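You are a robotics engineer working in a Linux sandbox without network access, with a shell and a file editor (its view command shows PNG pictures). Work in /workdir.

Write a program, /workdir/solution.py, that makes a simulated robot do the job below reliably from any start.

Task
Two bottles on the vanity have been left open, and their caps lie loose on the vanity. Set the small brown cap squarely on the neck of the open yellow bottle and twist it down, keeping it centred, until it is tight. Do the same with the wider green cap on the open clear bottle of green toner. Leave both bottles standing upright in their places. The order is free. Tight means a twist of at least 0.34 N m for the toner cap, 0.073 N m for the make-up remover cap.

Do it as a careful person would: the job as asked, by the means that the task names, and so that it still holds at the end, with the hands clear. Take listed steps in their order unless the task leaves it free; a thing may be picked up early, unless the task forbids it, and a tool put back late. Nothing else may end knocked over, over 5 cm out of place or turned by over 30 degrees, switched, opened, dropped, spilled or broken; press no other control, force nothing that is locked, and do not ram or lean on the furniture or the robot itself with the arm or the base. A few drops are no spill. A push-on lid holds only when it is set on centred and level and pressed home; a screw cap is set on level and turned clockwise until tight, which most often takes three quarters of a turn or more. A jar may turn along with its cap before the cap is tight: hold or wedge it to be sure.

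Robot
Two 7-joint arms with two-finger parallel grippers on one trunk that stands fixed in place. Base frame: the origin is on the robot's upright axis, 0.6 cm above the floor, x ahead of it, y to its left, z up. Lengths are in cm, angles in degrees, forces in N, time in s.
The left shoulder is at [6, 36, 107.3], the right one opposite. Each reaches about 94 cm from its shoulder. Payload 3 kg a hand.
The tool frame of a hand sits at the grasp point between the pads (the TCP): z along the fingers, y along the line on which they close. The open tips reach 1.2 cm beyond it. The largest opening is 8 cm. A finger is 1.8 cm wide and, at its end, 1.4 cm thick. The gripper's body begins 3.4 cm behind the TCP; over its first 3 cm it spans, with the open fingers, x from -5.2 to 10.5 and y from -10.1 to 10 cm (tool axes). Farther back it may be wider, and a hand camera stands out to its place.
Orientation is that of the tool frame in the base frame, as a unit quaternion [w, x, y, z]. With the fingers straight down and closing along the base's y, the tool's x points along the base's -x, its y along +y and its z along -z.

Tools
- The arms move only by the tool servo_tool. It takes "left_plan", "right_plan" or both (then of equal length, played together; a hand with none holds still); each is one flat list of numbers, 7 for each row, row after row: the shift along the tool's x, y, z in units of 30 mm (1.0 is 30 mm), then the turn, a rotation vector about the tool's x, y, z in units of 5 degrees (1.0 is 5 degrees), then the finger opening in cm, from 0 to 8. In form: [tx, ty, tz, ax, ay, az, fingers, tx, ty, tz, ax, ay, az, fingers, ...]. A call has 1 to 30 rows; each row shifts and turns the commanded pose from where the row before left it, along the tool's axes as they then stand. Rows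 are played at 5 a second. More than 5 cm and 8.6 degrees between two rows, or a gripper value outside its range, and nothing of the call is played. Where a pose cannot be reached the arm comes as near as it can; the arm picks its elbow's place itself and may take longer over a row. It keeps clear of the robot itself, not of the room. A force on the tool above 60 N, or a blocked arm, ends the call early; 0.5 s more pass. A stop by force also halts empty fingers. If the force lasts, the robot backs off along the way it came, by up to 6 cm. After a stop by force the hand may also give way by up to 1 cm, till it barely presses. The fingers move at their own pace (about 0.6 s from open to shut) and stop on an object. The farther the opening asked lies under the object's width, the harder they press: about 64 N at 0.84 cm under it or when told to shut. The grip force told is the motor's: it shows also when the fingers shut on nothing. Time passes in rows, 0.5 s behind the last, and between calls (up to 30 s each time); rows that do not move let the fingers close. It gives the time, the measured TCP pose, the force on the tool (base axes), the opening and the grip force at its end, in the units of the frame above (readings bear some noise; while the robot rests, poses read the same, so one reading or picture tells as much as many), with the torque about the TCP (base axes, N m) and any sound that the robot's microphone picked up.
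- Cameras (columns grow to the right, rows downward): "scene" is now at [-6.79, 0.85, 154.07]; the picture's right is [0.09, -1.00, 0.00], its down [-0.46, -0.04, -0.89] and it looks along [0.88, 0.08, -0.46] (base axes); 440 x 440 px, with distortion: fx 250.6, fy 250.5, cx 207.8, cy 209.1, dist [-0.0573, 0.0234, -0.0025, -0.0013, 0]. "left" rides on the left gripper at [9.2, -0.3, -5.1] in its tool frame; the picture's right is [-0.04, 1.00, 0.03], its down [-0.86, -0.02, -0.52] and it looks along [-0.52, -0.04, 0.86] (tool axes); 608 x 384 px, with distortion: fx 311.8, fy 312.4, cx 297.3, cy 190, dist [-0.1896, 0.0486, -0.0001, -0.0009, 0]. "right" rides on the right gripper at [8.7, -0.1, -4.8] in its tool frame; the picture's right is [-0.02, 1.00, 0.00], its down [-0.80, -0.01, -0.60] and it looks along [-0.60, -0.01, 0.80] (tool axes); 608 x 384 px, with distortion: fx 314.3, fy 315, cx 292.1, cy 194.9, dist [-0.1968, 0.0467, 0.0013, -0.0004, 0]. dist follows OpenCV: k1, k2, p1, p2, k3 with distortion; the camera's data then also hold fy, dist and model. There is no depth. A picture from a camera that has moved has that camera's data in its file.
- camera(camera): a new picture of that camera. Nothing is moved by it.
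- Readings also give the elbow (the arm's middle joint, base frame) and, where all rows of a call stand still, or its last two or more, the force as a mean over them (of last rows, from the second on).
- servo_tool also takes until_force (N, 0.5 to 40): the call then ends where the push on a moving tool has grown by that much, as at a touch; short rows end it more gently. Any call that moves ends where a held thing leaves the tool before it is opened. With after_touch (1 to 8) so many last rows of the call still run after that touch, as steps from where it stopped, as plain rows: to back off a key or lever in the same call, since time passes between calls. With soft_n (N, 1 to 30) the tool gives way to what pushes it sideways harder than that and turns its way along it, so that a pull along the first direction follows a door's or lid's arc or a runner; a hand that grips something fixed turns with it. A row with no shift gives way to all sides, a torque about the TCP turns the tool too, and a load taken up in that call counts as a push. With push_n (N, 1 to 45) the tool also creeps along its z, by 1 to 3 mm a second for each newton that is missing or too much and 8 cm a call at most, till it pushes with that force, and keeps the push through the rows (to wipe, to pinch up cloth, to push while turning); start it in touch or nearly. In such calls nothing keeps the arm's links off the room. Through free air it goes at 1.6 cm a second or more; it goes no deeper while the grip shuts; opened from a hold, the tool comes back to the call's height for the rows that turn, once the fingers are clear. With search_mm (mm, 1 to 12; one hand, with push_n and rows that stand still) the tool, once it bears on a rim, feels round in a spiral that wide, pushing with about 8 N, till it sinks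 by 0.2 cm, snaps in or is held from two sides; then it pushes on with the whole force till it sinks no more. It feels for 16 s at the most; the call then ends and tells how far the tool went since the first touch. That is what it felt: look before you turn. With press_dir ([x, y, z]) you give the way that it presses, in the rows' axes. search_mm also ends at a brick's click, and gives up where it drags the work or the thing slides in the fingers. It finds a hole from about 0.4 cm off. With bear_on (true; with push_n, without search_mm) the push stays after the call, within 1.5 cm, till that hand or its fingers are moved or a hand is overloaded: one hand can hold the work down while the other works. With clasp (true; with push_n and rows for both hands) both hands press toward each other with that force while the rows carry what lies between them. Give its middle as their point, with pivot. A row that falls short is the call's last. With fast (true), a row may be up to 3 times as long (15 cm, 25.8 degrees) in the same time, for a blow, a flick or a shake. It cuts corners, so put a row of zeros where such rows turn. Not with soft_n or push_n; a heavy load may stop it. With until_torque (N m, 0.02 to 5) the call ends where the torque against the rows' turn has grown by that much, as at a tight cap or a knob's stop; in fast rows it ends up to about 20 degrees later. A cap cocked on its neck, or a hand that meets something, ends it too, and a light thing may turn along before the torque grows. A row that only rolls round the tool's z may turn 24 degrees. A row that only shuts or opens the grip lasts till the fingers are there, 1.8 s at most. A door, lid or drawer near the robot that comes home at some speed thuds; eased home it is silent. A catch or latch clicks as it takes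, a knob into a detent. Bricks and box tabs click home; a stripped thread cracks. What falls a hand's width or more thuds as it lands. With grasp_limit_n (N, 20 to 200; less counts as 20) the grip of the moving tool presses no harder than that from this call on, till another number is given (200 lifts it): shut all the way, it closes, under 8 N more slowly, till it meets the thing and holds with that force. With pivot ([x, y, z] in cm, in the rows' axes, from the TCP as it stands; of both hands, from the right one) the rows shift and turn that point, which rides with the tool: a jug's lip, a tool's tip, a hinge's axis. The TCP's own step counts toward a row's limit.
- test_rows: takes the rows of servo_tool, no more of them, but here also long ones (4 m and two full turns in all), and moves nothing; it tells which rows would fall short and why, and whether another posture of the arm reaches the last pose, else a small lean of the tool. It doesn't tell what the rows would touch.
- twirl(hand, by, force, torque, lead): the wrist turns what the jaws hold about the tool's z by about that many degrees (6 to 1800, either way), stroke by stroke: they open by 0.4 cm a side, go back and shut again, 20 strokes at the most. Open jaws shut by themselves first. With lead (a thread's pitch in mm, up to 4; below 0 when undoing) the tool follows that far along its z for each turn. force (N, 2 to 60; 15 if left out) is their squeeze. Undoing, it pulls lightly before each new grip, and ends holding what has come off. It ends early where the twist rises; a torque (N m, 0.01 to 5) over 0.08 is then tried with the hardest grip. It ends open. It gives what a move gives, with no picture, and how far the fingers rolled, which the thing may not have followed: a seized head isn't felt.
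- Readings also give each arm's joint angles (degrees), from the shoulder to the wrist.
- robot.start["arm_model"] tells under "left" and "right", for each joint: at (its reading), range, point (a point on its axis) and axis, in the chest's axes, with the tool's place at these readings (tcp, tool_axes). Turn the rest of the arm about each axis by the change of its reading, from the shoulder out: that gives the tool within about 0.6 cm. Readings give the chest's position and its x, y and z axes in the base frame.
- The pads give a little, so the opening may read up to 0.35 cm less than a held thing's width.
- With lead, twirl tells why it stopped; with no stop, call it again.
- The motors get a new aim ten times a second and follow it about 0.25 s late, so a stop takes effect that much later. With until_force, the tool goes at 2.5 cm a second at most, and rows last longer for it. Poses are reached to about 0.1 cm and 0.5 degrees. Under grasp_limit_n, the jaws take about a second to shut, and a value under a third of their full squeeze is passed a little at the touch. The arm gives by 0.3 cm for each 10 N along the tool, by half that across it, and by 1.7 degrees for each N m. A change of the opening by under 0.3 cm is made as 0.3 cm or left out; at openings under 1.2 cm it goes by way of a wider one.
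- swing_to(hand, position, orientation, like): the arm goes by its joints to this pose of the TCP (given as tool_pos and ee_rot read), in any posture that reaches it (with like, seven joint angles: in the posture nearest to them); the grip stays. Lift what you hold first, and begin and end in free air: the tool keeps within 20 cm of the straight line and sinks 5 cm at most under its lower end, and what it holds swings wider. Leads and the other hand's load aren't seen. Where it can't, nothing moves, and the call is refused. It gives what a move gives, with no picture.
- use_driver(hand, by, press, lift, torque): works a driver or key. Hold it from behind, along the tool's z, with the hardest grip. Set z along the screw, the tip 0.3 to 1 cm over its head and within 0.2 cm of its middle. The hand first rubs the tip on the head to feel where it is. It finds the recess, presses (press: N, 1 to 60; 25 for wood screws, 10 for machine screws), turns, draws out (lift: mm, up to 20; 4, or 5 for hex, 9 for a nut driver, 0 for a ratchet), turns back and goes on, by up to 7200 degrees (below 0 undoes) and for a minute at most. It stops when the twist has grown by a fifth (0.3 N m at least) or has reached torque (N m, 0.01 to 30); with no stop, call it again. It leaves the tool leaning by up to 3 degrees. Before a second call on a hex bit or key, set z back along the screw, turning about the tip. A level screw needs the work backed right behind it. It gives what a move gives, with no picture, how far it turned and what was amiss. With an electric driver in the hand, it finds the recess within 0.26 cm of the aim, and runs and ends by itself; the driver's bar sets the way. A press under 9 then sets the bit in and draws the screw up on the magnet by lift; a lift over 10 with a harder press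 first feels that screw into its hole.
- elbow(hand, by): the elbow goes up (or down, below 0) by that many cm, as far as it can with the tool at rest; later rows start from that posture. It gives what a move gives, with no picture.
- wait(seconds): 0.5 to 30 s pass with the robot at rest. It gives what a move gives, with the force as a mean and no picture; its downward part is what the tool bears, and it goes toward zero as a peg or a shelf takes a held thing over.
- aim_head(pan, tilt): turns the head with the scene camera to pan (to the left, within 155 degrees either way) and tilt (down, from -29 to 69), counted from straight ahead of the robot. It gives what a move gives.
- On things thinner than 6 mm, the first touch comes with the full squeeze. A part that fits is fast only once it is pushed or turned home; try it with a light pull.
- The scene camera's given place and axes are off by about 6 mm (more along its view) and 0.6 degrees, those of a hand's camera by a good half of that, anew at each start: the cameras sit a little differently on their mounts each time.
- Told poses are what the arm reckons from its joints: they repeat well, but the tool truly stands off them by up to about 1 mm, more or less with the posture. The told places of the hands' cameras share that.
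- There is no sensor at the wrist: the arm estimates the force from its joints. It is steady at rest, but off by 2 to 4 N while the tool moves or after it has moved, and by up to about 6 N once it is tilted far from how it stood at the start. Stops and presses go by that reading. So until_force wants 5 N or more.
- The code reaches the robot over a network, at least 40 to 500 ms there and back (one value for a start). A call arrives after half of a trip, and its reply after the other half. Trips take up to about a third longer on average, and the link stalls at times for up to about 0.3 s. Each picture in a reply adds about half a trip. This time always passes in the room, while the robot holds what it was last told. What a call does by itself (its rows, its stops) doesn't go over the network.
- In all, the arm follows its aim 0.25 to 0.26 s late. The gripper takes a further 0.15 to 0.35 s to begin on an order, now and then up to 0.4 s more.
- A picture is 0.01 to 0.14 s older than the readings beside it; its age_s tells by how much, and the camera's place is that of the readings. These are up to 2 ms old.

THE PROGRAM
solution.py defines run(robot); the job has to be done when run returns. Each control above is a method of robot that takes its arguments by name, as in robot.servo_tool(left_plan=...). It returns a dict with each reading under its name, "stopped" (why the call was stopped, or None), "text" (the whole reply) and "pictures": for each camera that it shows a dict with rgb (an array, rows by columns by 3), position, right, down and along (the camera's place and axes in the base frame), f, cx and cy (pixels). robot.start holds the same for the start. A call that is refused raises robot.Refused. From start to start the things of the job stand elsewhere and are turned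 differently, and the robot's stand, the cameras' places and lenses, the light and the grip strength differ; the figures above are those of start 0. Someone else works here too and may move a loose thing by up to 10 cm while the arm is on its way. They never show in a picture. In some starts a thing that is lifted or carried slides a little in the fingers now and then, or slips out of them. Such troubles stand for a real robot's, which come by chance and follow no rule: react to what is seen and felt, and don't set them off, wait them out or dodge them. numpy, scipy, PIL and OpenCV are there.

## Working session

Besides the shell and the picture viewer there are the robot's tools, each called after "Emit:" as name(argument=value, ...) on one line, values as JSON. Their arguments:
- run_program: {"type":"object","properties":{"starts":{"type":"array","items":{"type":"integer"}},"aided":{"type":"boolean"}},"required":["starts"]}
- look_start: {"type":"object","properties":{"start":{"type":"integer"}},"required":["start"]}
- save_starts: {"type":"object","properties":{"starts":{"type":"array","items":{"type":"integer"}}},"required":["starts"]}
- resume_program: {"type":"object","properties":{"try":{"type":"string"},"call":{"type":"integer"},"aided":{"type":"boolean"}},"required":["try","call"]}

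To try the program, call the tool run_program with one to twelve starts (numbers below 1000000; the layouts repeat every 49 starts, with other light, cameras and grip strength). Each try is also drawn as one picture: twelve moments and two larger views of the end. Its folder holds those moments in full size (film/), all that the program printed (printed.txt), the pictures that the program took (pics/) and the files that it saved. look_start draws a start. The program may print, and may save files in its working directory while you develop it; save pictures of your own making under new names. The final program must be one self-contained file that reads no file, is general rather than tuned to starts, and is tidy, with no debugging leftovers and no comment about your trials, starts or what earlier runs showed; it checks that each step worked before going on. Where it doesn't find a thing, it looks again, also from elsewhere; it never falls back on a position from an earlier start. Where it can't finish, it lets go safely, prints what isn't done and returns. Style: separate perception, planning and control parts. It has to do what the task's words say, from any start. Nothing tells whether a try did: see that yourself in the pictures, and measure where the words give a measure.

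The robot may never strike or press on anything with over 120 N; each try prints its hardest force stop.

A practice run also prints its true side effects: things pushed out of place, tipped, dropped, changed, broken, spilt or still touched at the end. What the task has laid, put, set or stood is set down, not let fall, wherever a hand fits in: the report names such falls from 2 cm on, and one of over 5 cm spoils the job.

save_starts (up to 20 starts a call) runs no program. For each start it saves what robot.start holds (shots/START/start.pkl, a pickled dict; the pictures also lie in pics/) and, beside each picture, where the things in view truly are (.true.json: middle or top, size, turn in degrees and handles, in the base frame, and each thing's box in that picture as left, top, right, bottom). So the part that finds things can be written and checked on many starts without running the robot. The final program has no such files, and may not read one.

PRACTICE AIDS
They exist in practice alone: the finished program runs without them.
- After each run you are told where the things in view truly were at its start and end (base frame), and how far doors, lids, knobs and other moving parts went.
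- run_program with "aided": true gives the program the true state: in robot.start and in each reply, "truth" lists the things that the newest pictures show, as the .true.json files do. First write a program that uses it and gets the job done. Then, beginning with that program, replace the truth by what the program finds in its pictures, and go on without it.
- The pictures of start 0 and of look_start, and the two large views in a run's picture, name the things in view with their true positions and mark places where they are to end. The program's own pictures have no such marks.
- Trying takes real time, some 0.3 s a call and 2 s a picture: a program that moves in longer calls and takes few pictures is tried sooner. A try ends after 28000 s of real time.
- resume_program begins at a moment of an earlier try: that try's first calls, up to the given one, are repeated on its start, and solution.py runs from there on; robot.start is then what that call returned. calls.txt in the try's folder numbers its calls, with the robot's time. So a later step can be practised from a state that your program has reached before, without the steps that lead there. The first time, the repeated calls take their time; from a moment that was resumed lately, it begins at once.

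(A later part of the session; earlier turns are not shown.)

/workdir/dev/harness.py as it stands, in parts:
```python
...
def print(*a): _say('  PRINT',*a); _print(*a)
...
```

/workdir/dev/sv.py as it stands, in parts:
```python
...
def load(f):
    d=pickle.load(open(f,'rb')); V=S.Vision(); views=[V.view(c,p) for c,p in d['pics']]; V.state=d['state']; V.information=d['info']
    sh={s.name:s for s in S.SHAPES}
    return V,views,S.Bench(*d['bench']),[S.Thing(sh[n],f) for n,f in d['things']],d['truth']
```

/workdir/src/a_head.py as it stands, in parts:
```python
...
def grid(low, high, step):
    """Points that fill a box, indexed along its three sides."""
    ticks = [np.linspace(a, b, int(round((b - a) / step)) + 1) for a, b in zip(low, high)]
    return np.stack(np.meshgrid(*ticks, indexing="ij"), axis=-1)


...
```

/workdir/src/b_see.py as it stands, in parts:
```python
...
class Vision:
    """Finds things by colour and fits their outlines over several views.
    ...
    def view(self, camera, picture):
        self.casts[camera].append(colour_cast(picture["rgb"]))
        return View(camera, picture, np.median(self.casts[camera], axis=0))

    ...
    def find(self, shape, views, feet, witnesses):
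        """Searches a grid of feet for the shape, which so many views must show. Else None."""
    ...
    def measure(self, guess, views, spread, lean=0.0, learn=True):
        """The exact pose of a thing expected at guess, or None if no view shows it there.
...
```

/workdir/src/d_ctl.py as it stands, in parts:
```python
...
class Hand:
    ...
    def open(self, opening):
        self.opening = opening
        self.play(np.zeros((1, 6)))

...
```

Emit:
run_program(starts=[36,37,38,39,40,41,42,43,44,45])

```text
start 36: the program ran to its end; ended at 549 s after 289 calls; force stops 0; side effects: none; picture: runs/025_start36/film.png
truly, at the start (base frame, cm): make-up remover bottle middle [83.3, 6.1, 92.9], turned 167.0 degrees; toner bottle middle [73.5, 4.9, 93.7], turned 66.0 degrees; make-up remover cap middle [63.9, -14.7, 86.5], turned -95.0 degrees; mascara middle [93.2, -17.7, 117.6], turned -95.0 degrees; lipstick cap middle [92.8, -15.6, 116.8], turned -125.0 degrees; toner cap middle [58.4, -4.6, 86.6], turned -95.0 degrees; lipstick middle [92.8, -15.6, 115.1], turned -125.0 degrees; lipstick cap middle [93.5, -13.6, 116.8], turned -125.0 degrees; lipstick cap middle [93.4, -11.4, 116.8], turned -125.0 degrees; eye pencil middle [70.9, -10.4, 85.8], turned -13.0 degrees; lash serum cap middle [96.7, -16.0, 123.9], turned -125.0 degrees; tweezers arm middle [69.0, -5.8, 85.8], turned to -0.0 degrees (shut 0.0, open 5.0); eye cream tube middle [93.7, -7.5, 116.5], turned -107.0 degrees; tweezers middle [68.9, -5.4, 85.8], turned -159.0 degrees; lash serum bottle middle [96.7, -16.0, 117.5], turned -125.0 degrees
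truly, at the end (base frame, cm): make-up remover bottle middle [83.4, 5.9, 92.9], turned 168.0 degrees; toner bottle middle [73.4, 5.1, 93.7], turned 66.0 degrees; toner cap middle [73.4, 5.1, 101.0], turned 51.0 degrees; make-up remover cap middle [83.4, 5.9, 100.4], turned 123.0 degrees; tail comb middle [75.8, -18.4, 85.5], turned 174.0 degrees; mascara middle [93.2, -17.7, 117.6], turned -95.0 degrees; eye pencil middle [70.9, -10.4, 85.8], turned -13.0 degrees; lipstick middle [92.8, -15.6, 115.1], turned -125.0 degrees; lipstick cap middle [92.8, -15.6, 116.8], turned -125.0 degrees
truly, parts that move: tweezers arm turns from 0 (shut) to 5 (open) degrees: -0 at the start, -0 to -0 on the way, -0 at the end; tweezers arm turns from 0 (shut) to 5 (open) degrees: -0 at the start, -0 to -0 on the way, -0 at the end; tweezers arm turns from 0 (shut) to 5 (open) degrees: -0 at the start, -0 to -0 on the way, -0 at the end; blush compact lid turns from 0 (shut) to 125 (open) degrees: -0 at the start, -0 to -0 on the way, -0 at the end; organiser small upper drawer slides from 0 (shut) to 102 (open) mm: 0.7 at the start, 0.7 to 0.7 on the way, 0.7 at the end; blush compact lid turns from 0 (shut) to 125 (open) degrees: -0 at the start, -0 to -0 on the way, -0 at the end; blush compact lid turns from 0 (shut) to 125 (open) degrees: -0 at the start, -0 to -0 on the way, -0 at the end; organiser wide upper drawer slides from 0 (shut) to 102 (open) mm: 0.7 at the start, 0.7 to 0.7 on the way, 0.7 at the end
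The green cap stopped against 0.55 N m after 276 degrees.
The brown cap stopped against 0.25 N m after 277 degrees.
Both caps are tight and both bottles are back.

start 37: the program ran to its end; ended at 606 s after 302 calls; force stops 0; side effects: none; picture: runs/025_start37/film.png
truly, at the start (base frame, cm): make-up remover bottle middle [76.2, 8.7, 93.7], turned -130.0 degrees; toner bottle middle [63.9, 11.1, 94.5], turned 177.0 degrees; mascara middle [89.1, -13.3, 119.3], turned -92.0 degrees; lipstick cap middle [88.5, -11.1, 118.5], turned -122.0 degrees; lipstick middle [88.5, -11.1, 116.8], turned -122.0 degrees; lipstick cap middle [89.1, -8.9, 118.5], turned -122.0 degrees; lipstick middle [89.1, -8.9, 116.8], turned -122.0 degrees; lipstick cap middle [88.9, -6.6, 118.5], turned -122.0 degrees; lipstick middle [88.9, -6.6, 116.8], turned -122.0 degrees; lash serum bottle middle [92.7, -11.4, 119.2], turned -122.0 degrees; lip gloss middle [91.6, -12.3, 109.4], turned -2.0 degrees; lash serum cap middle [92.7, -11.4, 125.5], turned -122.0 degrees; eye cream tube middle [89.1, -2.4, 117.9], turned -104.0 degrees; false lashes box middle [89.1, -8.7, 104.9], turned -92.0 degrees; make-up remover cap middle [59.5, -11.0, 87.3], turned -92.0 degrees; mascara middle [91.6, -10.1, 109.3], turned -2.0 degrees
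truly, at the end (base frame, cm): make-up remover bottle middle [76.3, 8.6, 93.7], turned -129.0 degrees; toner bottle middle [63.9, 10.9, 94.5], turned 176.0 degrees; toner cap middle [63.9, 10.9, 101.8], turned 86.0 degrees; make-up remover cap middle [76.3, 8.6, 101.2], turned 56.0 degrees; emery board middle [87.7, 4.6, 115.9], turned 90.0 degrees; tail comb middle [71.4, -14.0, 86.3], turned 177.0 degrees
truly, parts that move: tweezers arm turns from 0 (shut) to 5 (open) degrees: -0 at the start, -0 to -0 on the way, -0 at the end; tweezers arm turns from 0 (shut) to 5 (open) degrees: -0 at the start, -0 to -0 on the way, -0 at the end; tweezers arm turns from 0 (shut) to 5 (open) degrees: -0 at the start, -0 to -0 on the way, -0 at the end; blush compact lid turns from 0 (shut) to 125 (open) degrees: -0 at the start, -0 to -0 on the way, -0 at the end; organiser wide upper drawer slides from 0 (shut) to 105 (open) mm: 0.3 at the start, 0.3 to 0.3 on the way, 0.3 at the end; eyeshadow quad lid turns from 0 (shut) to 125 (open) degrees: -0 at the start, -0 to -0 on the way, -0 at the end; right sink stopper slides from 0 (shut) to 14 (open) mm: 14 at the start, 14 to 14 on the way, 14 at the end; powder compact lid turns from 0 (shut) to 125 (open) degrees: -0 at the start, -0 to -0 on the way, -0 at the end
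The green cap stopped against 0.55 N m after 329 degrees.
The brown cap stopped against 0.25 N m after 261 degrees.
Both caps are tight and both bottles are back.

start 38: the program ran to its end; ended at 604 s after 314 calls; force stops 0; side effects: none; picture: runs/025_start38/film.png
truly, at the start (base frame, cm): make-up remover bottle middle [80.8, 7.5, 93.3], turned 125.0 degrees; toner bottle middle [68.5, 7.2, 94.1], turned 76.0 degrees; mascara middle [88.5, -14.2, 119.0], turned -93.0 degrees; lipstick cap middle [88.0, -12.1, 118.2], turned -123.0 degrees; lipstick middle [88.0, -12.1, 116.5], turned -123.0 degrees; make-up remover cap middle [58.8, -12.0, 86.9], turned -93.0 degrees; lipstick cap middle [88.6, -10.0, 118.2], turned -123.0 degrees; lipstick middle [88.6, -10.0, 116.5], turned -123.0 degrees; lipstick cap middle [88.4, -7.7, 118.2], turned -123.0 degrees; lipstick middle [88.4, -7.7, 116.5], turned -123.0 degrees; lip gloss middle [90.9, -13.6, 109.1], turned -3.0 degrees; eye pencil middle [65.4, -7.3, 86.1], turned -11.0 degrees; false lashes box middle [88.4, -9.9, 104.7], turned -93.0 degrees; eye cream tube middle [88.6, -3.7, 117.7], turned -105.0 degrees; toner cap middle [53.8, -2.4, 86.9], turned -95.0 degrees; lash serum bottle middle [92.1, -12.3, 118.9], turned -123.0 degrees
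truly, at the end (base frame, cm): make-up remover bottle middle [80.7, 7.4, 93.3], turned 128.0 degrees; toner bottle middle [68.5, 7.2, 94.1], turned 71.0 degrees; toner cap middle [68.5, 7.2, 101.3], turned 36.0 degrees; make-up remover cap middle [80.7, 7.4, 100.7], turned 56.0 degrees; tail comb middle [70.7, -14.7, 85.9], turned 176.0 degrees; emery board middle [87.3, 3.1, 115.5], turned 90.0 degrees
truly, parts that move: tweezers arm turns from 0 (shut) to 5 (open) degrees: -0 at the start, -0 to -0 on the way, -0 at the end; tweezers arm turns from 0 (shut) to 5 (open) degrees: -0 at the start, -0 to -0 on the way, -0 at the end; tweezers arm turns from 0 (shut) to 5 (open) degrees: -0 at the start, -0 to -0 on the way, -0 at the end; blush compact lid turns from 0 (shut) to 125 (open) degrees: -0 at the start, -0 to -0 on the way, -0 at the end; blush compact lid turns from 0 (shut) to 125 (open) degrees: -0 at the start, -0 to -0 on the way, -0 at the end; organiser wide upper drawer slides from 0 (shut) to 105 (open) mm: 0 at the start, 0 to 0 on the way, 0 at the end; blush compact lid turns from 0 (shut) to 125 (open) degrees: -0 at the start, -0 to -0 on the way, -0 at the end; right sink stopper slides from 0 (shut) to 14 (open) mm: 14 at the start, 14 to 14 on the way, 14 at the end
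The green cap stopped against 0.55 N m after 272 degrees.
The brown cap stopped against 0.25 N m after 262 degrees.
Both caps are tight and both bottles are back.

start 39: the program ran to its end; ended at 508 s after 279 calls; force stops 0; side effects: none; picture: runs/025_start39/film.png
truly, at the start (base frame, cm): make-up remover bottle middle [80.9, 0.7, 94.4], turned -96.0 degrees; toner bottle middle [67.0, 3.0, 95.2], turned 133.0 degrees; make-up remover cap middle [60.0, -17.4, 88.0], turned -96.0 degrees; toner cap middle [55.0, -6.8, 88.1], turned -93.0 degrees; eye pencil middle [66.6, -13.0, 87.2], turned -13.0 degrees; tweezers arm middle [64.7, -8.5, 87.2], turned to -0.0 degrees (shut 0.0, open 5.0); tweezers middle [64.5, -8.1, 87.2], turned -159.0 degrees; tweezers arm middle [66.0, -5.3, 87.2], turned to -0.0 degrees (shut 0.0, open 5.0); tweezers middle [65.8, -4.9, 87.2], turned -162.0 degrees; lipstick cap middle [89.8, -18.8, 119.4], turned -125.0 degrees; lipstick middle [89.8, -18.8, 117.7], turned -125.0 degrees; mascara middle [90.1, -21.0, 120.2], turned -95.0 degrees; lipstick cap middle [90.0, -14.6, 119.4], turned -125.0 degrees; lipstick cap middle [90.4, -16.7, 119.4], turned -125.0 degrees; lipstick middle [90.0, -14.6, 117.7], turned -125.0 degrees; lipstick middle [90.4, -16.7, 117.7], turned -125.0 degrees
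truly, at the end (base frame, cm): make-up remover bottle middle [80.9, 0.6, 94.4], turned -98.0 degrees; toner bottle middle [67.2, 2.7, 95.2], turned 130.0 degrees; toner cap middle [67.2, 2.7, 102.4], turned 41.0 degrees
truly, parts that move: tweezers arm turns from 0 (shut) to 5 (open) degrees: -0 at the start, -0 to -0 on the way, -0 at the end; tweezers arm turns from 0 (shut) to 5 (open) degrees: -0 at the start, -0 to -0 on the way, -0 at the end; blush compact lid turns from 0 (shut) to 125 (open) degrees: -0 at the start, -0 to -0 on the way, -0 at the end; lens case left lid turns from 0 (shut) to 120 (open) degrees: -0 at the start, -0 to -0 on the way, -0 at the end; tweezers arm turns from 0 (shut) to 5 (open) degrees: -0 at the start, -0 to -0 on the way, -0 at the end; blush compact lid turns from 0 (shut) to 125 (open) degrees: -0 at the start, -0 to -0 on the way, -0 at the end; blush compact lid turns from 0 (shut) to 125 (open) degrees: -0 at the start, -0 to -0 on the way, -0 at the end; right sink stopper slides from 0 (shut) to 14 (open) mm: 14 at the start, 14 to 14 on the way, 14 at the end
The green cap stopped against 0.55 N m after 276 degrees.
The brown cap stopped against 0.25 N m after 272 degrees.
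Both caps are tight and both bottles are back.

start 40: the program ran to its end; ended at 581 s after 326 calls; force stops 0; side effects: none; picture: runs/025_start40/film.png
truly, at the start (base frame, cm): make-up remover bottle middle [81.1, 4.5, 94.3], turned -6.0 degrees; toner bottle middle [62.9, 7.0, 95.1], turned 79.0 degrees; mascara middle [90.0, -13.5, 120.5], turned -90.0 degrees; lipstick cap middle [89.5, -11.3, 119.7], turned -120.0 degrees; lipstick cap middle [90.0, -9.2, 119.7], turned -120.0 degrees; lipstick cap middle [89.7, -7.1, 119.7], turned -120.0 degrees; lip gloss middle [92.1, -13.1, 110.5], turned -1.0 degrees; lash serum bottle middle [93.5, -11.6, 120.4], turned -120.0 degrees; lash serum cap middle [93.5, -11.6, 126.8], turned -120.0 degrees; mascara middle [92.2, -10.7, 110.5], turned -1.0 degrees; false lashes box middle [89.4, -9.4, 106.0], turned -91.0 degrees; make-up remover cap middle [60.6, -12.1, 87.9], turned -91.0 degrees; eye cream tube middle [89.7, -3.1, 119.4], turned -102.0 degrees; organiser small upper drawer middle [92.8, -9.6, 110.5], slid to 0.07 (shut 0.0, open 10.7); lip gloss middle [92.2, -8.5, 110.5], turned -1.0 degrees; foundation box middle [93.8, -7.6, 121.4], turned -97.0 degrees
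truly, at the end (base frame, cm): make-up remover bottle middle [81.1, 4.6, 94.3], turned -8.0 degrees; toner bottle middle [62.8, 6.9, 95.1], turned 70.0 degrees; toner cap middle [62.8, 6.9, 102.4], turned 61.0 degrees; make-up remover cap middle [81.1, 4.6, 101.8], turned 53.0 degrees; tail comb middle [72.8, -14.8, 86.9], turned 178.0 degrees
truly, parts that move: organiser small upper drawer slides from 0 (shut) to 107 (open) mm: 0.7 at the start, 0.7 to 0.7 on the way, 0.7 at the end; tweezers arm turns from 0 (shut) to 5 (open) degrees: -0 at the start, -0 to -0 on the way, -0 at the end; tweezers arm turns from 0 (shut) to 5 (open) degrees: -0 at the start, -0 to -0 on the way, -0 at the end; blush compact lid turns from 0 (shut) to 125 (open) degrees: -0 at the start, -0 to -0 on the way, -0 at the end; blush compact lid turns from 0 (shut) to 125 (open) degrees: -0 at the start, -0 to -0 on the way, -0 at the end; blush compact lid turns from 0 (shut) to 125 (open) degrees: -0 at the start, -0 to -0 on the way, -0 at the end; tweezers arm turns from 0 (shut) to 5 (open) degrees: -0 at the start, -0 to -0 on the way, -0 at the end; right sink stopper slides from 0 (shut) to 14 (open) mm: 14 at the start, 14 to 14 on the way, 14 at the end
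The green cap stopped against 0.55 N m after 327 degrees.
The brown cap stopped against 0.25 N m after 277 degrees.
Both caps are tight and both bottles are back.

start 41: the program ran to its end; ended at 546 s after 285 calls; force stops 0; side effects: none; picture: runs/025_start41/film.png
truly, at the start (base frame, cm): make-up remover bottle middle [82.8, 8.6, 93.6], turned -3.0 degrees; toner bottle middle [74.9, 11.1, 94.4], turned 96.0 degrees; make-up remover cap middle [66.0, -10.4, 87.2], turned -88.0 degrees; lipstick cap middle [95.0, -8.0, 118.9], turned -118.0 degrees; mascara middle [95.7, -10.1, 119.7], turned -88.0 degrees; toner cap middle [59.4, -1.1, 87.3], turned -82.0 degrees; eye pencil middle [72.1, -5.3, 86.5], turned -6.0 degrees; lipstick cap middle [95.4, -5.9, 118.9], turned -118.0 degrees; lipstick cap middle [95.0, -3.7, 118.9], turned -118.0 degrees; tweezers arm middle [69.6, -0.9, 86.5], turned to -0.0 degrees (shut 0.0, open 5.0); tweezers middle [69.3, -0.5, 86.5], turned -152.0 degrees; tail comb middle [78.0, -12.7, 86.2], turned -179.0 degrees; powder brush middle [79.0, -8.1, 87.5], turned 8.0 degrees; false lashes box middle [95.2, -5.9, 105.2], turned -88.0 degrees; eye cream tube middle [94.9, 0.3, 118.4], turned -100.0 degrees; lash serum bottle middle [99.1, -7.9, 119.6], turned -118.0 degrees
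truly, at the end (base frame, cm): make-up remover bottle middle [82.9, 8.6, 93.6], turned -3.0 degrees; toner bottle middle [74.8, 11.3, 94.4], turned 96.0 degrees; toner cap middle [74.8, 11.3, 101.7], turned 57.0 degrees; make-up remover cap middle [82.9, 8.6, 101.1], turned 48.0 degrees; tail comb middle [78.0, -12.7, 86.2], turned -179.0 degrees; mascara middle [95.7, -10.1, 119.7], turned -88.0 degrees; eye pencil middle [72.1, -5.3, 86.5], turned -6.0 degrees
truly, parts that move: tweezers arm turns from 0 (shut) to 5 (open) degrees: -0 at the start, -0 to -0 on the way, -0 at the end; tweezers arm turns from 0 (shut) to 5 (open) degrees: -0 at the start, -0 to -0 on the way, -0 at the end; tweezers arm turns from 0 (shut) to 5 (open) degrees: -0 at the start, -0 to -0 on the way, -0 at the end; organiser small upper drawer slides from 0 (shut) to 107 (open) mm: 0.1 at the start, 0.1 to 0.1 on the way, 0.1 at the end; blush compact lid turns from 0 (shut) to 125 (open) degrees: -0 at the start, -0 to -0 on the way, -0 at the end; blush compact lid turns from 0 (shut) to 125 (open) degrees: -0 at the start, -0 to -0 on the way, -0 at the end; organiser wide upper drawer slides from 0 (shut) to 107 (open) mm: 0.1 at the start, 0.1 to 0.1 on the way, 0.1 at the end; eyeshadow quad lid turns from 0 (shut) to 125 (open) degrees: -0 at the start, -0 to -0 on the way, -0 at the end
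The green cap stopped against 0.55 N m after 276 degrees.
The brown cap stopped against 0.25 N m after 272 degrees.
Both caps are tight and both bottles are back.

start 42: the program ran to its end; ended at 615 s after 310 calls; force stops 0; side effects: none; picture: runs/025_start42/film.png
truly, at the start (base frame, cm): make-up remover bottle middle [81.7, 12.9, 94.0], turned 22.0 degrees; toner bottle middle [70.7, 12.0, 94.8], turned -87.0 degrees; emery board middle [94.8, 9.3, 116.2], turned 94.0 degrees; tweezers middle [71.6, 5.1, 86.8], turned -153.0 degrees; toner cap middle [60.6, 1.8, 87.7], turned -89.0 degrees; tweezers arm middle [71.8, 4.7, 86.8], turned to -0.0 degrees (shut 0.0, open 5.0); make-up remover cap middle [67.6, -8.2, 87.6], turned -87.0 degrees; lip gloss middle [97.3, 5.4, 119.0], turned -87.0 degrees; blush compact lid middle [96.6, 7.8, 106.5], turned to -0.0 degrees (shut 0.0, open 125.0); lip gloss middle [99.8, 9.8, 119.0], turned -87.0 degrees; blush compact lid middle [96.6, 7.8, 104.9], turned to -0.0 degrees (shut 0.0, open 125.0); blush compact middle [96.6, 7.8, 104.1], turned -87.0 degrees; tweezers middle [70.8, 1.7, 86.8], turned -151.0 degrees; eye cream tube middle [96.8, 2.8, 118.4], turned -99.0 degrees; mascara middle [99.1, 8.3, 109.8], turned 3.0 degrees; tweezers arm middle [71.0, 1.3, 86.8], turned to -0.0 degrees (shut 0.0, open 5.0)
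truly, at the end (base frame, cm): make-up remover bottle middle [81.6, 13.1, 94.0], turned 22.0 degrees; toner bottle middle [70.7, 12.2, 94.8], turned -87.0 degrees; toner cap middle [70.7, 12.2, 102.0], turned 34.0 degrees; make-up remover cap middle [81.6, 13.1, 101.4], turned 60.0 degrees; tail comb middle [79.6, -10.0, 86.6], turned -178.0 degrees
truly, parts that move: tweezers arm turns from 0 (shut) to 5 (open) degrees: -0 at the start, -0 to -0 on the way, -0 at the end; blush compact lid turns from 0 (shut) to 125 (open) degrees: -0 at the start, -0 to -0 on the way, -0 at the end; blush compact lid turns from 0 (shut) to 125 (open) degrees: -0 at the start, -0 to -0 on the way, -0 at the end; tweezers arm turns from 0 (shut) to 5 (open) degrees: -0 at the start, -0 to -0 on the way, -0 at the end; tweezers arm turns from 0 (shut) to 5 (open) degrees: -0 at the start, -0 to -0 on the way, -0 at the end; organiser small upper drawer slides from 0 (shut) to 105 (open) mm: 0.3 at the start, 0.3 to 0.3 on the way, 0.3 at the end; right sink stopper slides from 0 (shut) to 14 (open) mm: 14 at the start, 14 to 14 on the way, 14 at the end; eyeshadow palette lid turns from 0 (shut) to 125 (open) degrees: -0 at the start, -0 to -0 on the way, -0 at the end
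The green cap stopped against 0.55 N m after 272 degrees.
close bottle: the yellow bottle is not seen upright in the left hand
The brown cap stopped against 0.25 N m after 272 degrees.
Both caps are tight and both bottles are back.

start 43: the program ran to its end; ended at 508 s after 279 calls; force stops 0; side effects: none; picture: runs/025_start43/film.png
truly, at the start (base frame, cm): make-up remover bottle middle [73.3, 12.8, 93.0], turned -31.0 degrees; toner bottle middle [61.7, 16.8, 93.8], turned 2.0 degrees; emery board middle [86.2, 12.9, 116.1], turned 96.0 degrees; make-up remover cap middle [59.9, -5.5, 86.6], turned -86.0 degrees; lip gloss middle [91.3, 13.5, 118.8], turned -86.0 degrees; lip gloss middle [88.8, 8.9, 118.8], turned -86.0 degrees; toner cap middle [52.9, 3.0, 86.7], turned -84.0 degrees; eye pencil middle [93.5, 15.0, 120.8], turned -86.0 degrees; mascara middle [90.2, 14.1, 109.5], turned 4.0 degrees; eye cream tube middle [88.4, 6.2, 118.2], turned -98.0 degrees; blush compact lid middle [88.0, 11.4, 106.0], turned to -0.0 degrees (shut 0.0, open 125.0); setting mist cap middle [92.3, 10.0, 125.7], turned -111.0 degrees; blush compact middle [88.0, 11.4, 105.2], turned -90.0 degrees; setting mist bottle middle [92.3, 10.0, 119.4], turned -111.0 degrees; eye pencil middle [66.1, 0.0, 85.8], turned -4.0 degrees; blush compact lid middle [88.0, 11.4, 104.4], turned to -0.0 degrees (shut 0.0, open 125.0)
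truly, at the end (base frame, cm): make-up remover bottle middle [73.4, 12.7, 93.0], turned -31.0 degrees; toner bottle middle [61.7, 16.8, 93.8], turned 2.0 degrees; toner cap middle [61.7, 16.8, 101.1], turned 53.0 degrees; make-up remover cap middle [73.4, 12.7, 100.5], turned 40.0 degrees; emery board middle [86.2, 12.9, 116.1], turned 96.0 degrees; mascara middle [90.2, 14.1, 109.5], turned 4.0 degrees; lip gloss middle [91.3, 13.5, 118.8], turned -86.0 degrees; blush compact lid middle [88.0, 11.4, 106.0], turned to -0.0 degrees (shut 0.0, open 125.0); blush compact middle [88.0, 11.4, 105.2], turned -90.0 degrees; lip gloss middle [88.8, 8.9, 118.8], turned -86.0 degrees; blush compact lid middle [88.0, 11.4, 104.4], turned to -0.0 degrees (shut 0.0, open 125.0); tweezers middle [63.9, 7.8, 85.9], turned -152.0 degrees; blush compact middle [88.0, 11.4, 103.6], turned -86.0 degrees; mascara middle [90.3, 11.8, 109.5], turned 4.0 degrees; tweezers arm middle [64.1, 7.4, 85.9], turned to -0.0 degrees (shut 0.0, open 5.0); eye pencil middle [93.5, 15.0, 120.8], turned -86.0 degrees
truly, parts that move: blush compact lid turns from 0 (shut) to 125 (open) degrees: -0 at the start, -0 to -0 on the way, -0 at the end; blush compact lid turns from 0 (shut) to 125 (open) degrees: -0 at the start, -0 to -0 on the way, -0 at the end; tweezers arm turns from 0 (shut) to 5 (open) degrees: -0 at the start, -0 to -0 on the way, -0 at the end; tweezers arm turns from 0 (shut) to 5 (open) degrees: -0 at the start, -0 to -0 on the way, -0 at the end; tweezers arm turns from 0 (shut) to 5 (open) degrees: -0 at the start, -0 to -0 on the way, -0 at the end; blush compact lid turns from 0 (shut) to 125 (open) degrees: -0 at the start, -0 to -0 on the way, -0 at the end; right sink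 stopper slides from 0 (shut) to 14 (open) mm: 14 at the start, 14 to 14 on the way, 14 at the end; organiser wide upper drawer slides from 0 (shut) to 109 (open) mm: 1.2 at the start, 1.2 to 1.2 on the way, 1.2 at the end
The green cap stopped against 0.55 N m after 277 degrees.
The brown cap stopped against 0.25 N m after 271 degrees.
Both caps are tight and both bottles are back.

start 44: the program ran to its end; ended at 600 s after 338 calls; force stops 0; side effects: none; picture: runs/025_start44/film.png
truly, at the start (base frame, cm): make-up remover bottle middle [74.0, 3.5, 93.4], turned 51.0 degrees; toner bottle middle [64.2, 6.3, 94.2], turned 111.0 degrees; mascara middle [88.1, -18.2, 119.1], turned -96.0 degrees; lipstick cap middle [87.8, -16.0, 118.3], turned -126.0 degrees; lipstick middle [87.8, -16.0, 116.6], turned -126.0 degrees; emery board middle [87.8, -0.7, 115.6], turned 86.0 degrees; lipstick cap middle [88.3, -14.0, 118.3], turned -125.0 degrees; lipstick middle [88.3, -14.0, 116.6], turned -125.0 degrees; lipstick cap middle [88.3, -11.7, 118.3], turned -126.0 degrees; lipstick middle [88.3, -11.7, 116.6], turned -126.0 degrees; lip mask box middle [91.9, -18.6, 116.9], turned -96.0 degrees; lash serum cap middle [91.8, -16.5, 125.3], turned -126.0 degrees; lash serum bottle middle [91.8, -16.5, 119.0], turned -126.0 degrees; make-up remover cap middle [58.1, -14.5, 87.0], turned -96.0 degrees; lip gloss middle [90.2, -17.8, 109.2], turned -6.0 degrees; eye cream tube middle [88.8, -7.7, 117.8], turned -108.0 degrees
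truly, at the end (base frame, cm): make-up remover bottle middle [74.0, 3.5, 93.4], turned 52.0 degrees; toner bottle middle [64.1, 6.1, 94.2], turned 111.0 degrees; toner cap middle [64.1, 6.1, 101.4], turned 109.0 degrees; make-up remover cap middle [74.0, 3.5, 100.8], turned 60.0 degrees
truly, parts that move: tweezers arm turns from 0 (shut) to 5 (open) degrees: -0 at the start, -0 to -0 on the way, -0 at the end; tweezers arm turns from 0 (shut) to 5 (open) degrees: -0 at the start, -0 to -0 on the way, -0 at the end; blush compact lid turns from 0 (shut) to 125 (open) degrees: -0 at the start, -0 to -0 on the way, -0 at the end; blush compact lid turns from 0 (shut) to 125 (open) degrees: -0 at the start, -0 to -0 on the way, -0 at the end; blush compact lid turns from 0 (shut) to 125 (open) degrees: -0 at the start, -0 to -0 on the way, -0 at the end; tweezers arm turns from 0 (shut) to 5 (open) degrees: -0 at the start, -0 to -0 on the way, -0 at the end; right sink stopper slides from 0 (shut) to 14 (open) mm: 14 at the start, 14 to 14 on the way, 14 at the end; organiser wide upper drawer slides from 0 (shut) to 105 (open) mm: 0.3 at the start, 0.3 to 0.3 on the way, 0.3 at the end
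The green cap stopped against 0.55 N m after 277 degrees.
close bottle: the right hand did not arrive (stopped in row 5 (right hand): the held thing left the tool; the commanded pose is now the measured one)
The brown cap stopped against 0.25 N m after 277 degrees.
Both caps are tight and both bottles are back.

start 45: the program ran to its end; ended at 624 s after 361 calls; force stops 0; side effects: none; picture: runs/025_start45/film.png
truly, at the start (base frame, cm): make-up remover bottle middle [78.8, 20.4, 93.1], turned -155.0 degrees; toner bottle middle [66.9, 17.5, 93.9], turned 9.0 degrees; toner cap middle [54.2, 5.3, 86.8], turned -86.0 degrees; make-up remover cap middle [62.3, -3.8, 86.7], turned -84.0 degrees; tweezers arm middle [65.5, 6.8, 85.9], turned to -0.0 degrees (shut 0.0, open 5.0); tweezers middle [65.3, 7.2, 85.9], turned -148.0 degrees; eye pencil middle [68.2, 2.8, 85.9], turned -2.0 degrees; tweezers arm middle [66.1, 10.2, 85.9], turned to -0.0 degrees (shut 0.0, open 5.0); tweezers middle [65.8, 10.6, 85.9], turned -150.0 degrees; lipstick cap middle [89.8, 1.3, 118.3], turned -114.0 degrees; lipstick cap middle [90.1, 3.5, 118.3], turned -114.0 degrees; lipstick cap middle [89.6, 5.7, 118.3], turned -114.0 degrees; eye cream tube middle [89.1, 9.7, 117.9], turned -96.0 degrees; powder brush middle [74.8, 0.6, 87.0], turned 12.0 degrees
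truly, at the end (base frame, cm): make-up remover bottle middle [78.9, 20.3, 93.1], turned -152.0 degrees; toner bottle middle [67.0, 16.8, 93.9], turned 10.0 degrees; toner cap middle [67.0, 16.8, 101.1], turned 56.0 degrees; make-up remover cap middle [78.9, 20.3, 100.5], turned 54.0 degrees; emery board middle [86.8, 16.3, 115.6], turned 98.0 degrees; lip gloss middle [91.8, 17.1, 118.4], turned -84.0 degrees; mascara middle [91.1, 17.6, 109.1], turned 6.0 degrees; lip gloss middle [89.5, 12.4, 118.4], turned -84.0 degrees; blush compact lid middle [88.8, 14.7, 105.9], turned to -0.0 degrees (shut 0.0, open 125.0); tweezers middle [65.8, 10.6, 85.9], turned -150.0 degrees; blush compact middle [88.9, 14.7, 105.1], turned -88.0 degrees; blush compact lid middle [88.8, 14.7, 104.3], turned to -0.0 degrees (shut 0.0, open 125.0); tweezers arm middle [66.1, 10.2, 85.9], turned to -0.0 degrees (shut 0.0, open 5.0); blush compact middle [88.9, 14.7, 103.4], turned -84.0 degrees; mascara middle [91.3, 15.4, 109.1], turned 6.0 degrees; eye cream tube middle [89.1, 9.7, 117.9], turned -96.0 degrees
truly, parts that move: tweezers arm turns from 0 (shut) to 5 (open) degrees: -0 at the start, -0 to -0 on the way, -0 at the end; tweezers arm turns from 0 (shut) to 5 (open) degrees: -0 at the start, -0 to -0 on the way, -0 at the end; blush compact lid turns from 0 (shut) to 125 (open) degrees: -0 at the start, -0 to -0 on the way, -0 at the end; blush compact lid turns from 0 (shut) to 125 (open) degrees: -0 at the start, -0 to -0 on the way, -0 at the end; tweezers arm turns from 0 (shut) to 5 (open) degrees: -0 at the start, -0 to -0 on the way, -0 at the end; blush compact lid turns from 0 (shut) to 125 (open) degrees: -0 at the start, -0 to -0 on the way, -0 at the end; organiser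 small upper drawer slides from 0 (shut) to 107 (open) mm: 0 at the start, 0 to 0 on the way, 0 at the end; organiser wide upper drawer slides from 0 (shut) to 107 (open) mm: 0 at the start, 0 to 0 on the way, 0 at the end
close bottle: the right hand did not arrive (stopped in row 6 (right hand): the held thing left the tool; the commanded pose is now the measured one)
The green cap stopped against 0.55 N m after 277 degrees.
The brown cap stopped against 0.25 N m after 277 degrees.
Both caps are tight and both bottles are back.
```

View /workdir/runs/025_start39/film.png

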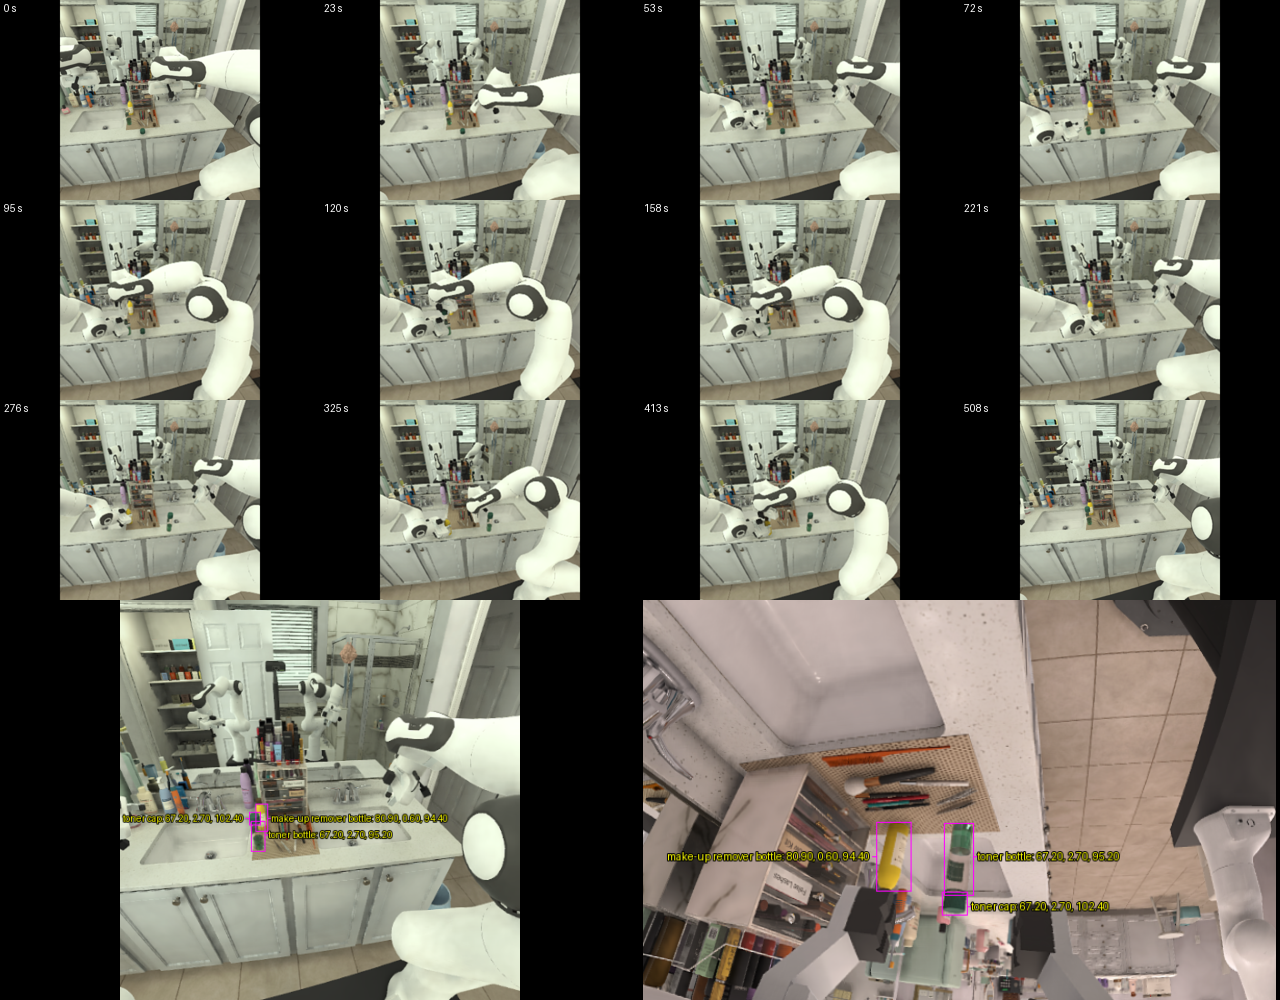

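```bash
cd /workdir && cat dev/lg.py; for n in 39 42 44 45; do echo $n: $(ls runs/025_start$n/pics | grep png | sed 's/_left.png/l/;s/_right.png/r/;s/_scene.png/s/' | tr '\n' ' '); done; cat runs/025_start44/pics/006_right.json | head -c 700; ls runs/025_start44
```

```text
import pickle,glob,sys,numpy as np
from PIL import Image
def load(run):
    d='/workdir/runs/'+run; L=pickle.load(open(d+'/log.pkl','rb'))
    fs=sorted([f for f in glob.glob(d+'/pics/*.png') if '/000_' not in f],key=lambda f:int(f.split('/')[-1].split('_')[0]))
    idx=[i for i,l in enumerate(L) if l[0]=='camera']
    return L,dict(zip(idx,fs))
def pic(L,F,i,cam=None):
    i=min(k for k in F if k>=i and (cam is None or L[k][1]['camera']==cam))
    c=L[i][1]['camera']; return c,dict(L[i][2]['pictures'][c],rgb=np.array(Image.open(F[i]).convert('RGB')))
if __name__=='__main__':
    from mont import mont
    # lg.py cols scale run:i,i,i ...
    ims=[]
    for a in sys.argv[3:]:
        r,ii=a.split(':'); L,F=load(r)
        ims+=[pic(L,F,int(i.strip('lr')),{'l':'left','r':'right'}.get(i[-1]))[1]['rgb'] for i in ii.split(',')]
    mont(ims,'/workdir/dev/a.png',int(sys.argv[1]),float(sys.argv[2]))
39: 000l 000r 000s 006r 010r 014r 017r 021r 024r 033l 035r 038l 041r 057l 059r 061l 063r 067l 069r 079r 083r 086r 092r 096r 108r 120r 163l 165r 172l 174r 178l 180r 194l 196r 199l 201r 204l 206r 215r 218r 221r 226r 230r 240r 247r 284l 286r 292l 294r 297l 299r 316l 318r
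42: 000l 000r 000s 006r 010r 014r 017r 021r 025r 034l 036r 040l 042r 058l 060r 062l 065r 068l 070r 081r 084r 088r 094r 098r 117r 128r 167l 169r 176l 178r 182l 184r 198l 200r 203l 205r 208l 210r 219r 222r 225r 233l 235r 238l 240r 249r 252r 255r 261r 264r 275r 283r 320l 322r 327l 329r 333l 335r 352l 354r
44: 000l 000r 000s 006r 010r 014r 017r 021r 024r 032r 035r 050r 058l 060r 064l 066r 082l 084r 087l 089r 092l 094r 104r 107r 111r 117r 120r 134r 143r 182l 184r 191l 193r 196l 198r 214l 216r 218l 220r 223l 225r 234r 237r 240r 246r 249r 262r 265r 269r 272r 276r 281r 284r 299r 310r 346l 348r 354l 356r 359l 361r 379l 381r
45: 000l 000r 000s 006r 009r 013r 016r 020r 024r 033l 035r 038l 041r 057l 059r 061l 063r 067l 069r 079r 083r 086r 093r 096r 111r 114r 119r 122r 137r 143r 146r 150r 155r 159r 170r 183r 225l 227r 234l 236r 239l 241r 256l 258r 260l 262r 266l 268r 276r 279r 283r 288r 291r 302r 308r 344l 346r 348l 351r 354l 356r 371l 373r 378l 380r 383l 385r 404l 406r
{"position": [45.97, -0.16, 127.04], "right": [-0.0537, 0.997, -0.0565], "down": [0.7871, 0.077, 0.6119], "along": [0.6144, -0.0117, -0.7889], "f": 349.6, "cx": 301.8, "cy": 198.2, "fy": 349.2, "dist": [-0.2, 0.0405, 0.0015, 0.0003, 0], "model": "radial", "age_s": 0.039}calls.txt
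film
film.png
pics
printed.txt
solution.py
```

```bash
cd /workdir/dev && python3 - <<'EOF'
import glob,numpy as np
from PIL import Image,ImageDraw
def fs(n,c): return sorted(glob.glob(f'/workdir/runs/025_start{n}/pics/*_{c}.png'))
def sheet(items,out,cols,w=405,h=256):
    S=Image.new('RGB',(cols*w,-(-len(items)//cols)*h))
    for i,(f,t,rot) in enumerate(items):
        im=Image.open(f).convert('RGB').rotate(rot).resize((w,h)); ImageDraw.Draw(im).text((4,4),t,fill=(255,0,0)); S.paste(im,(i%cols*w,i//cols*h))
    S.save(out)
sheet([(fs(n,'left')[-1],str(n),180) for n in range(36,46)]+[('/workdir/runs/025_start39/pics/284_left.png','39 yellow home',180),('/workdir/runs/025_start39/pics/318_right.png','39 r',180)],'a.png',4)
P=lambda n,k:(f'/workdir/runs/025_start{n}/pics/{k}_right.png',f'{n} {k}',180)
sheet([P(42,219),P(42,222),P(42,225),P(42,255),P(44,249),P(44,262),P(44,276),P(44,284),P(45,'096'),P(45,114),P(45,122),P(45,137)],'b.png',4)
EOF
```

```text
(no output)
```

View /workdir/dev/a.png

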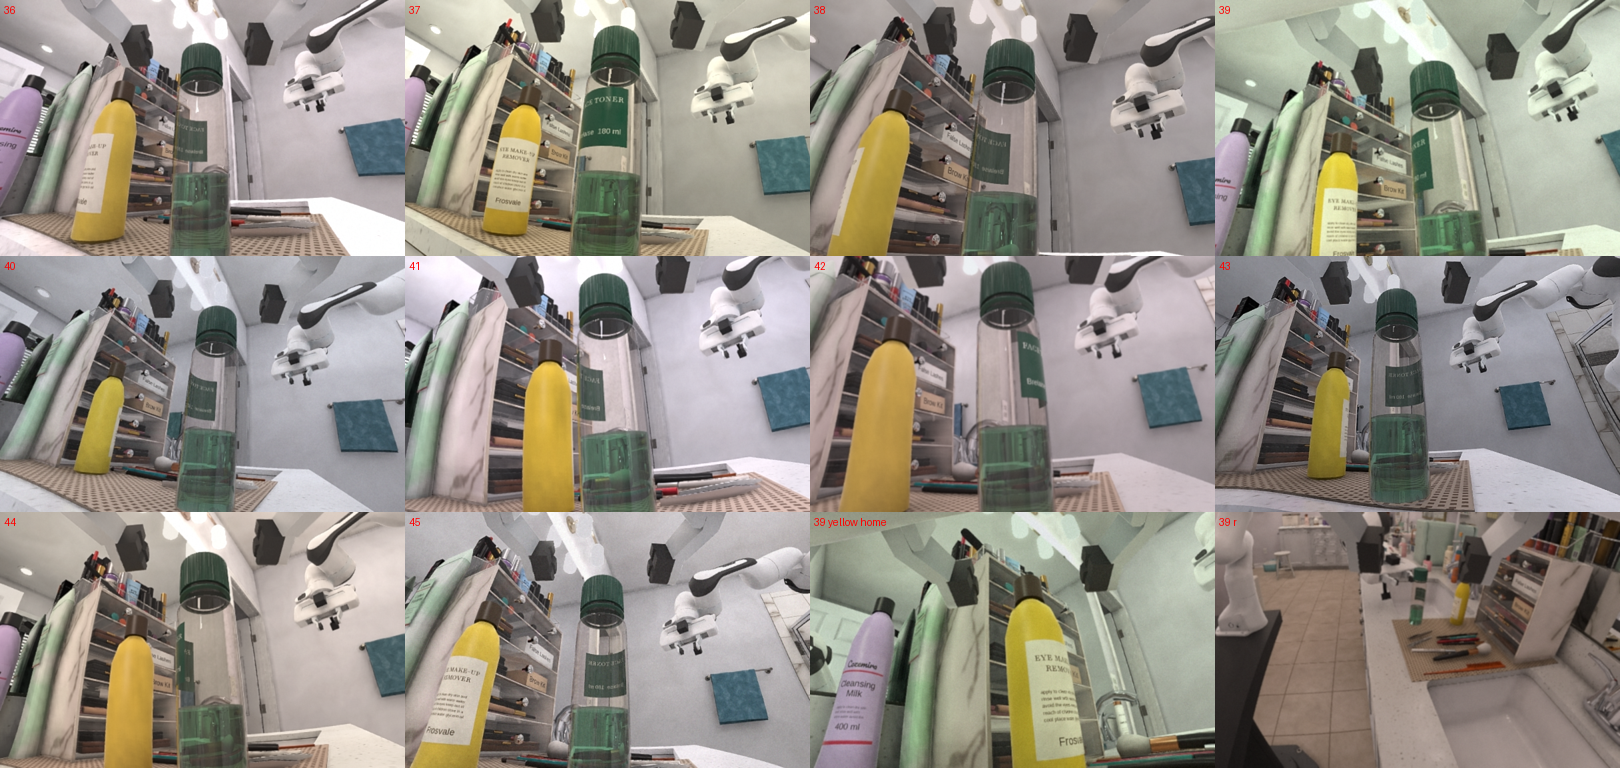

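View /workdir/dev/b.png

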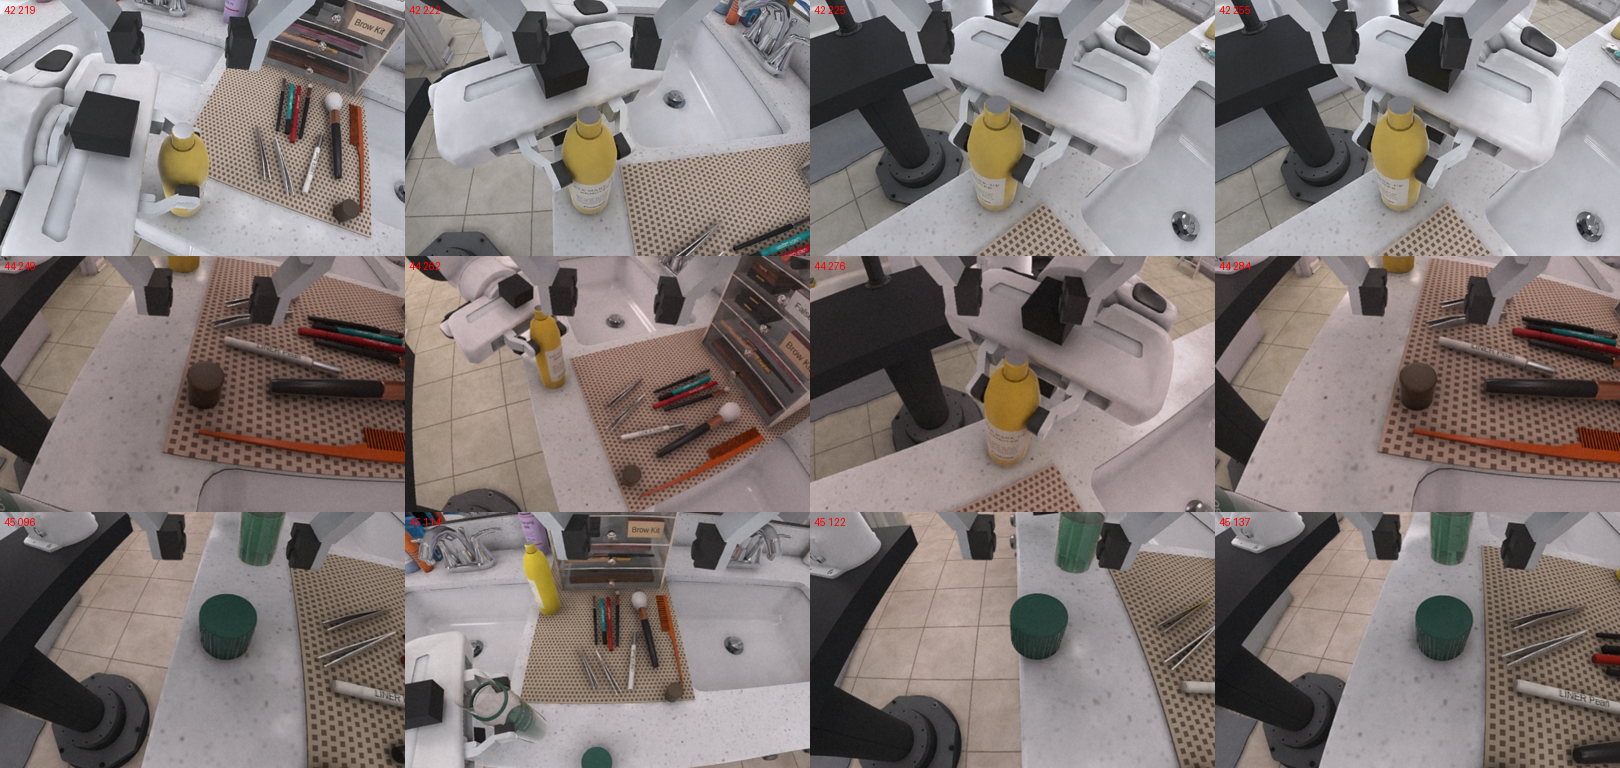

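```bash
cd /workdir && python3 - <<'EOF'
import json,numpy as np,solution as S
from PIL import Image
np.set_printoptions(suppress=True,precision=2)
def views(v,ks):
    return [v.view('right',dict(json.load(open(f'runs/025_start42/pics/{k}_right.json')),rgb=np.array(Image.open(f'runs/025_start42/pics/{k}_right.png').convert('RGB')))) for k in ks]
for ks in ((219,222,225),(249,252,255)):
    v=S.Vision(); vs=views(v,ks)
    b=v.find(S.REMOVER,vs,S.grid([55,2,85.5],[68,15,87],0.5),2)
    b=v.measure(b,vs,(0.5,0.5,0.3),lean=3.0); print(ks,b.foot,'tilt %.1f'%b.tilt)
EOF
```

```text
Traceback (most recent call last):
  File "<stdin>", line 9, in <module>
  File "/workdir/solution.py", line 341, in measure
    _, (support,) = self._fit([guess], views, spread, lean)
                    ~~~~~~~~~^^^^^^^^^^^^^^^^^^^^^^^^^^^^^^
  File "/workdir/solution.py", line 489, in _fit
    prior = np.concatenate([self.state] + [np.append(thing.foot, thing.lean) for thing in things])
                                                     ^^^^^^^^^^
AttributeError: 'NoneType' object has no attribute 'foot'
```

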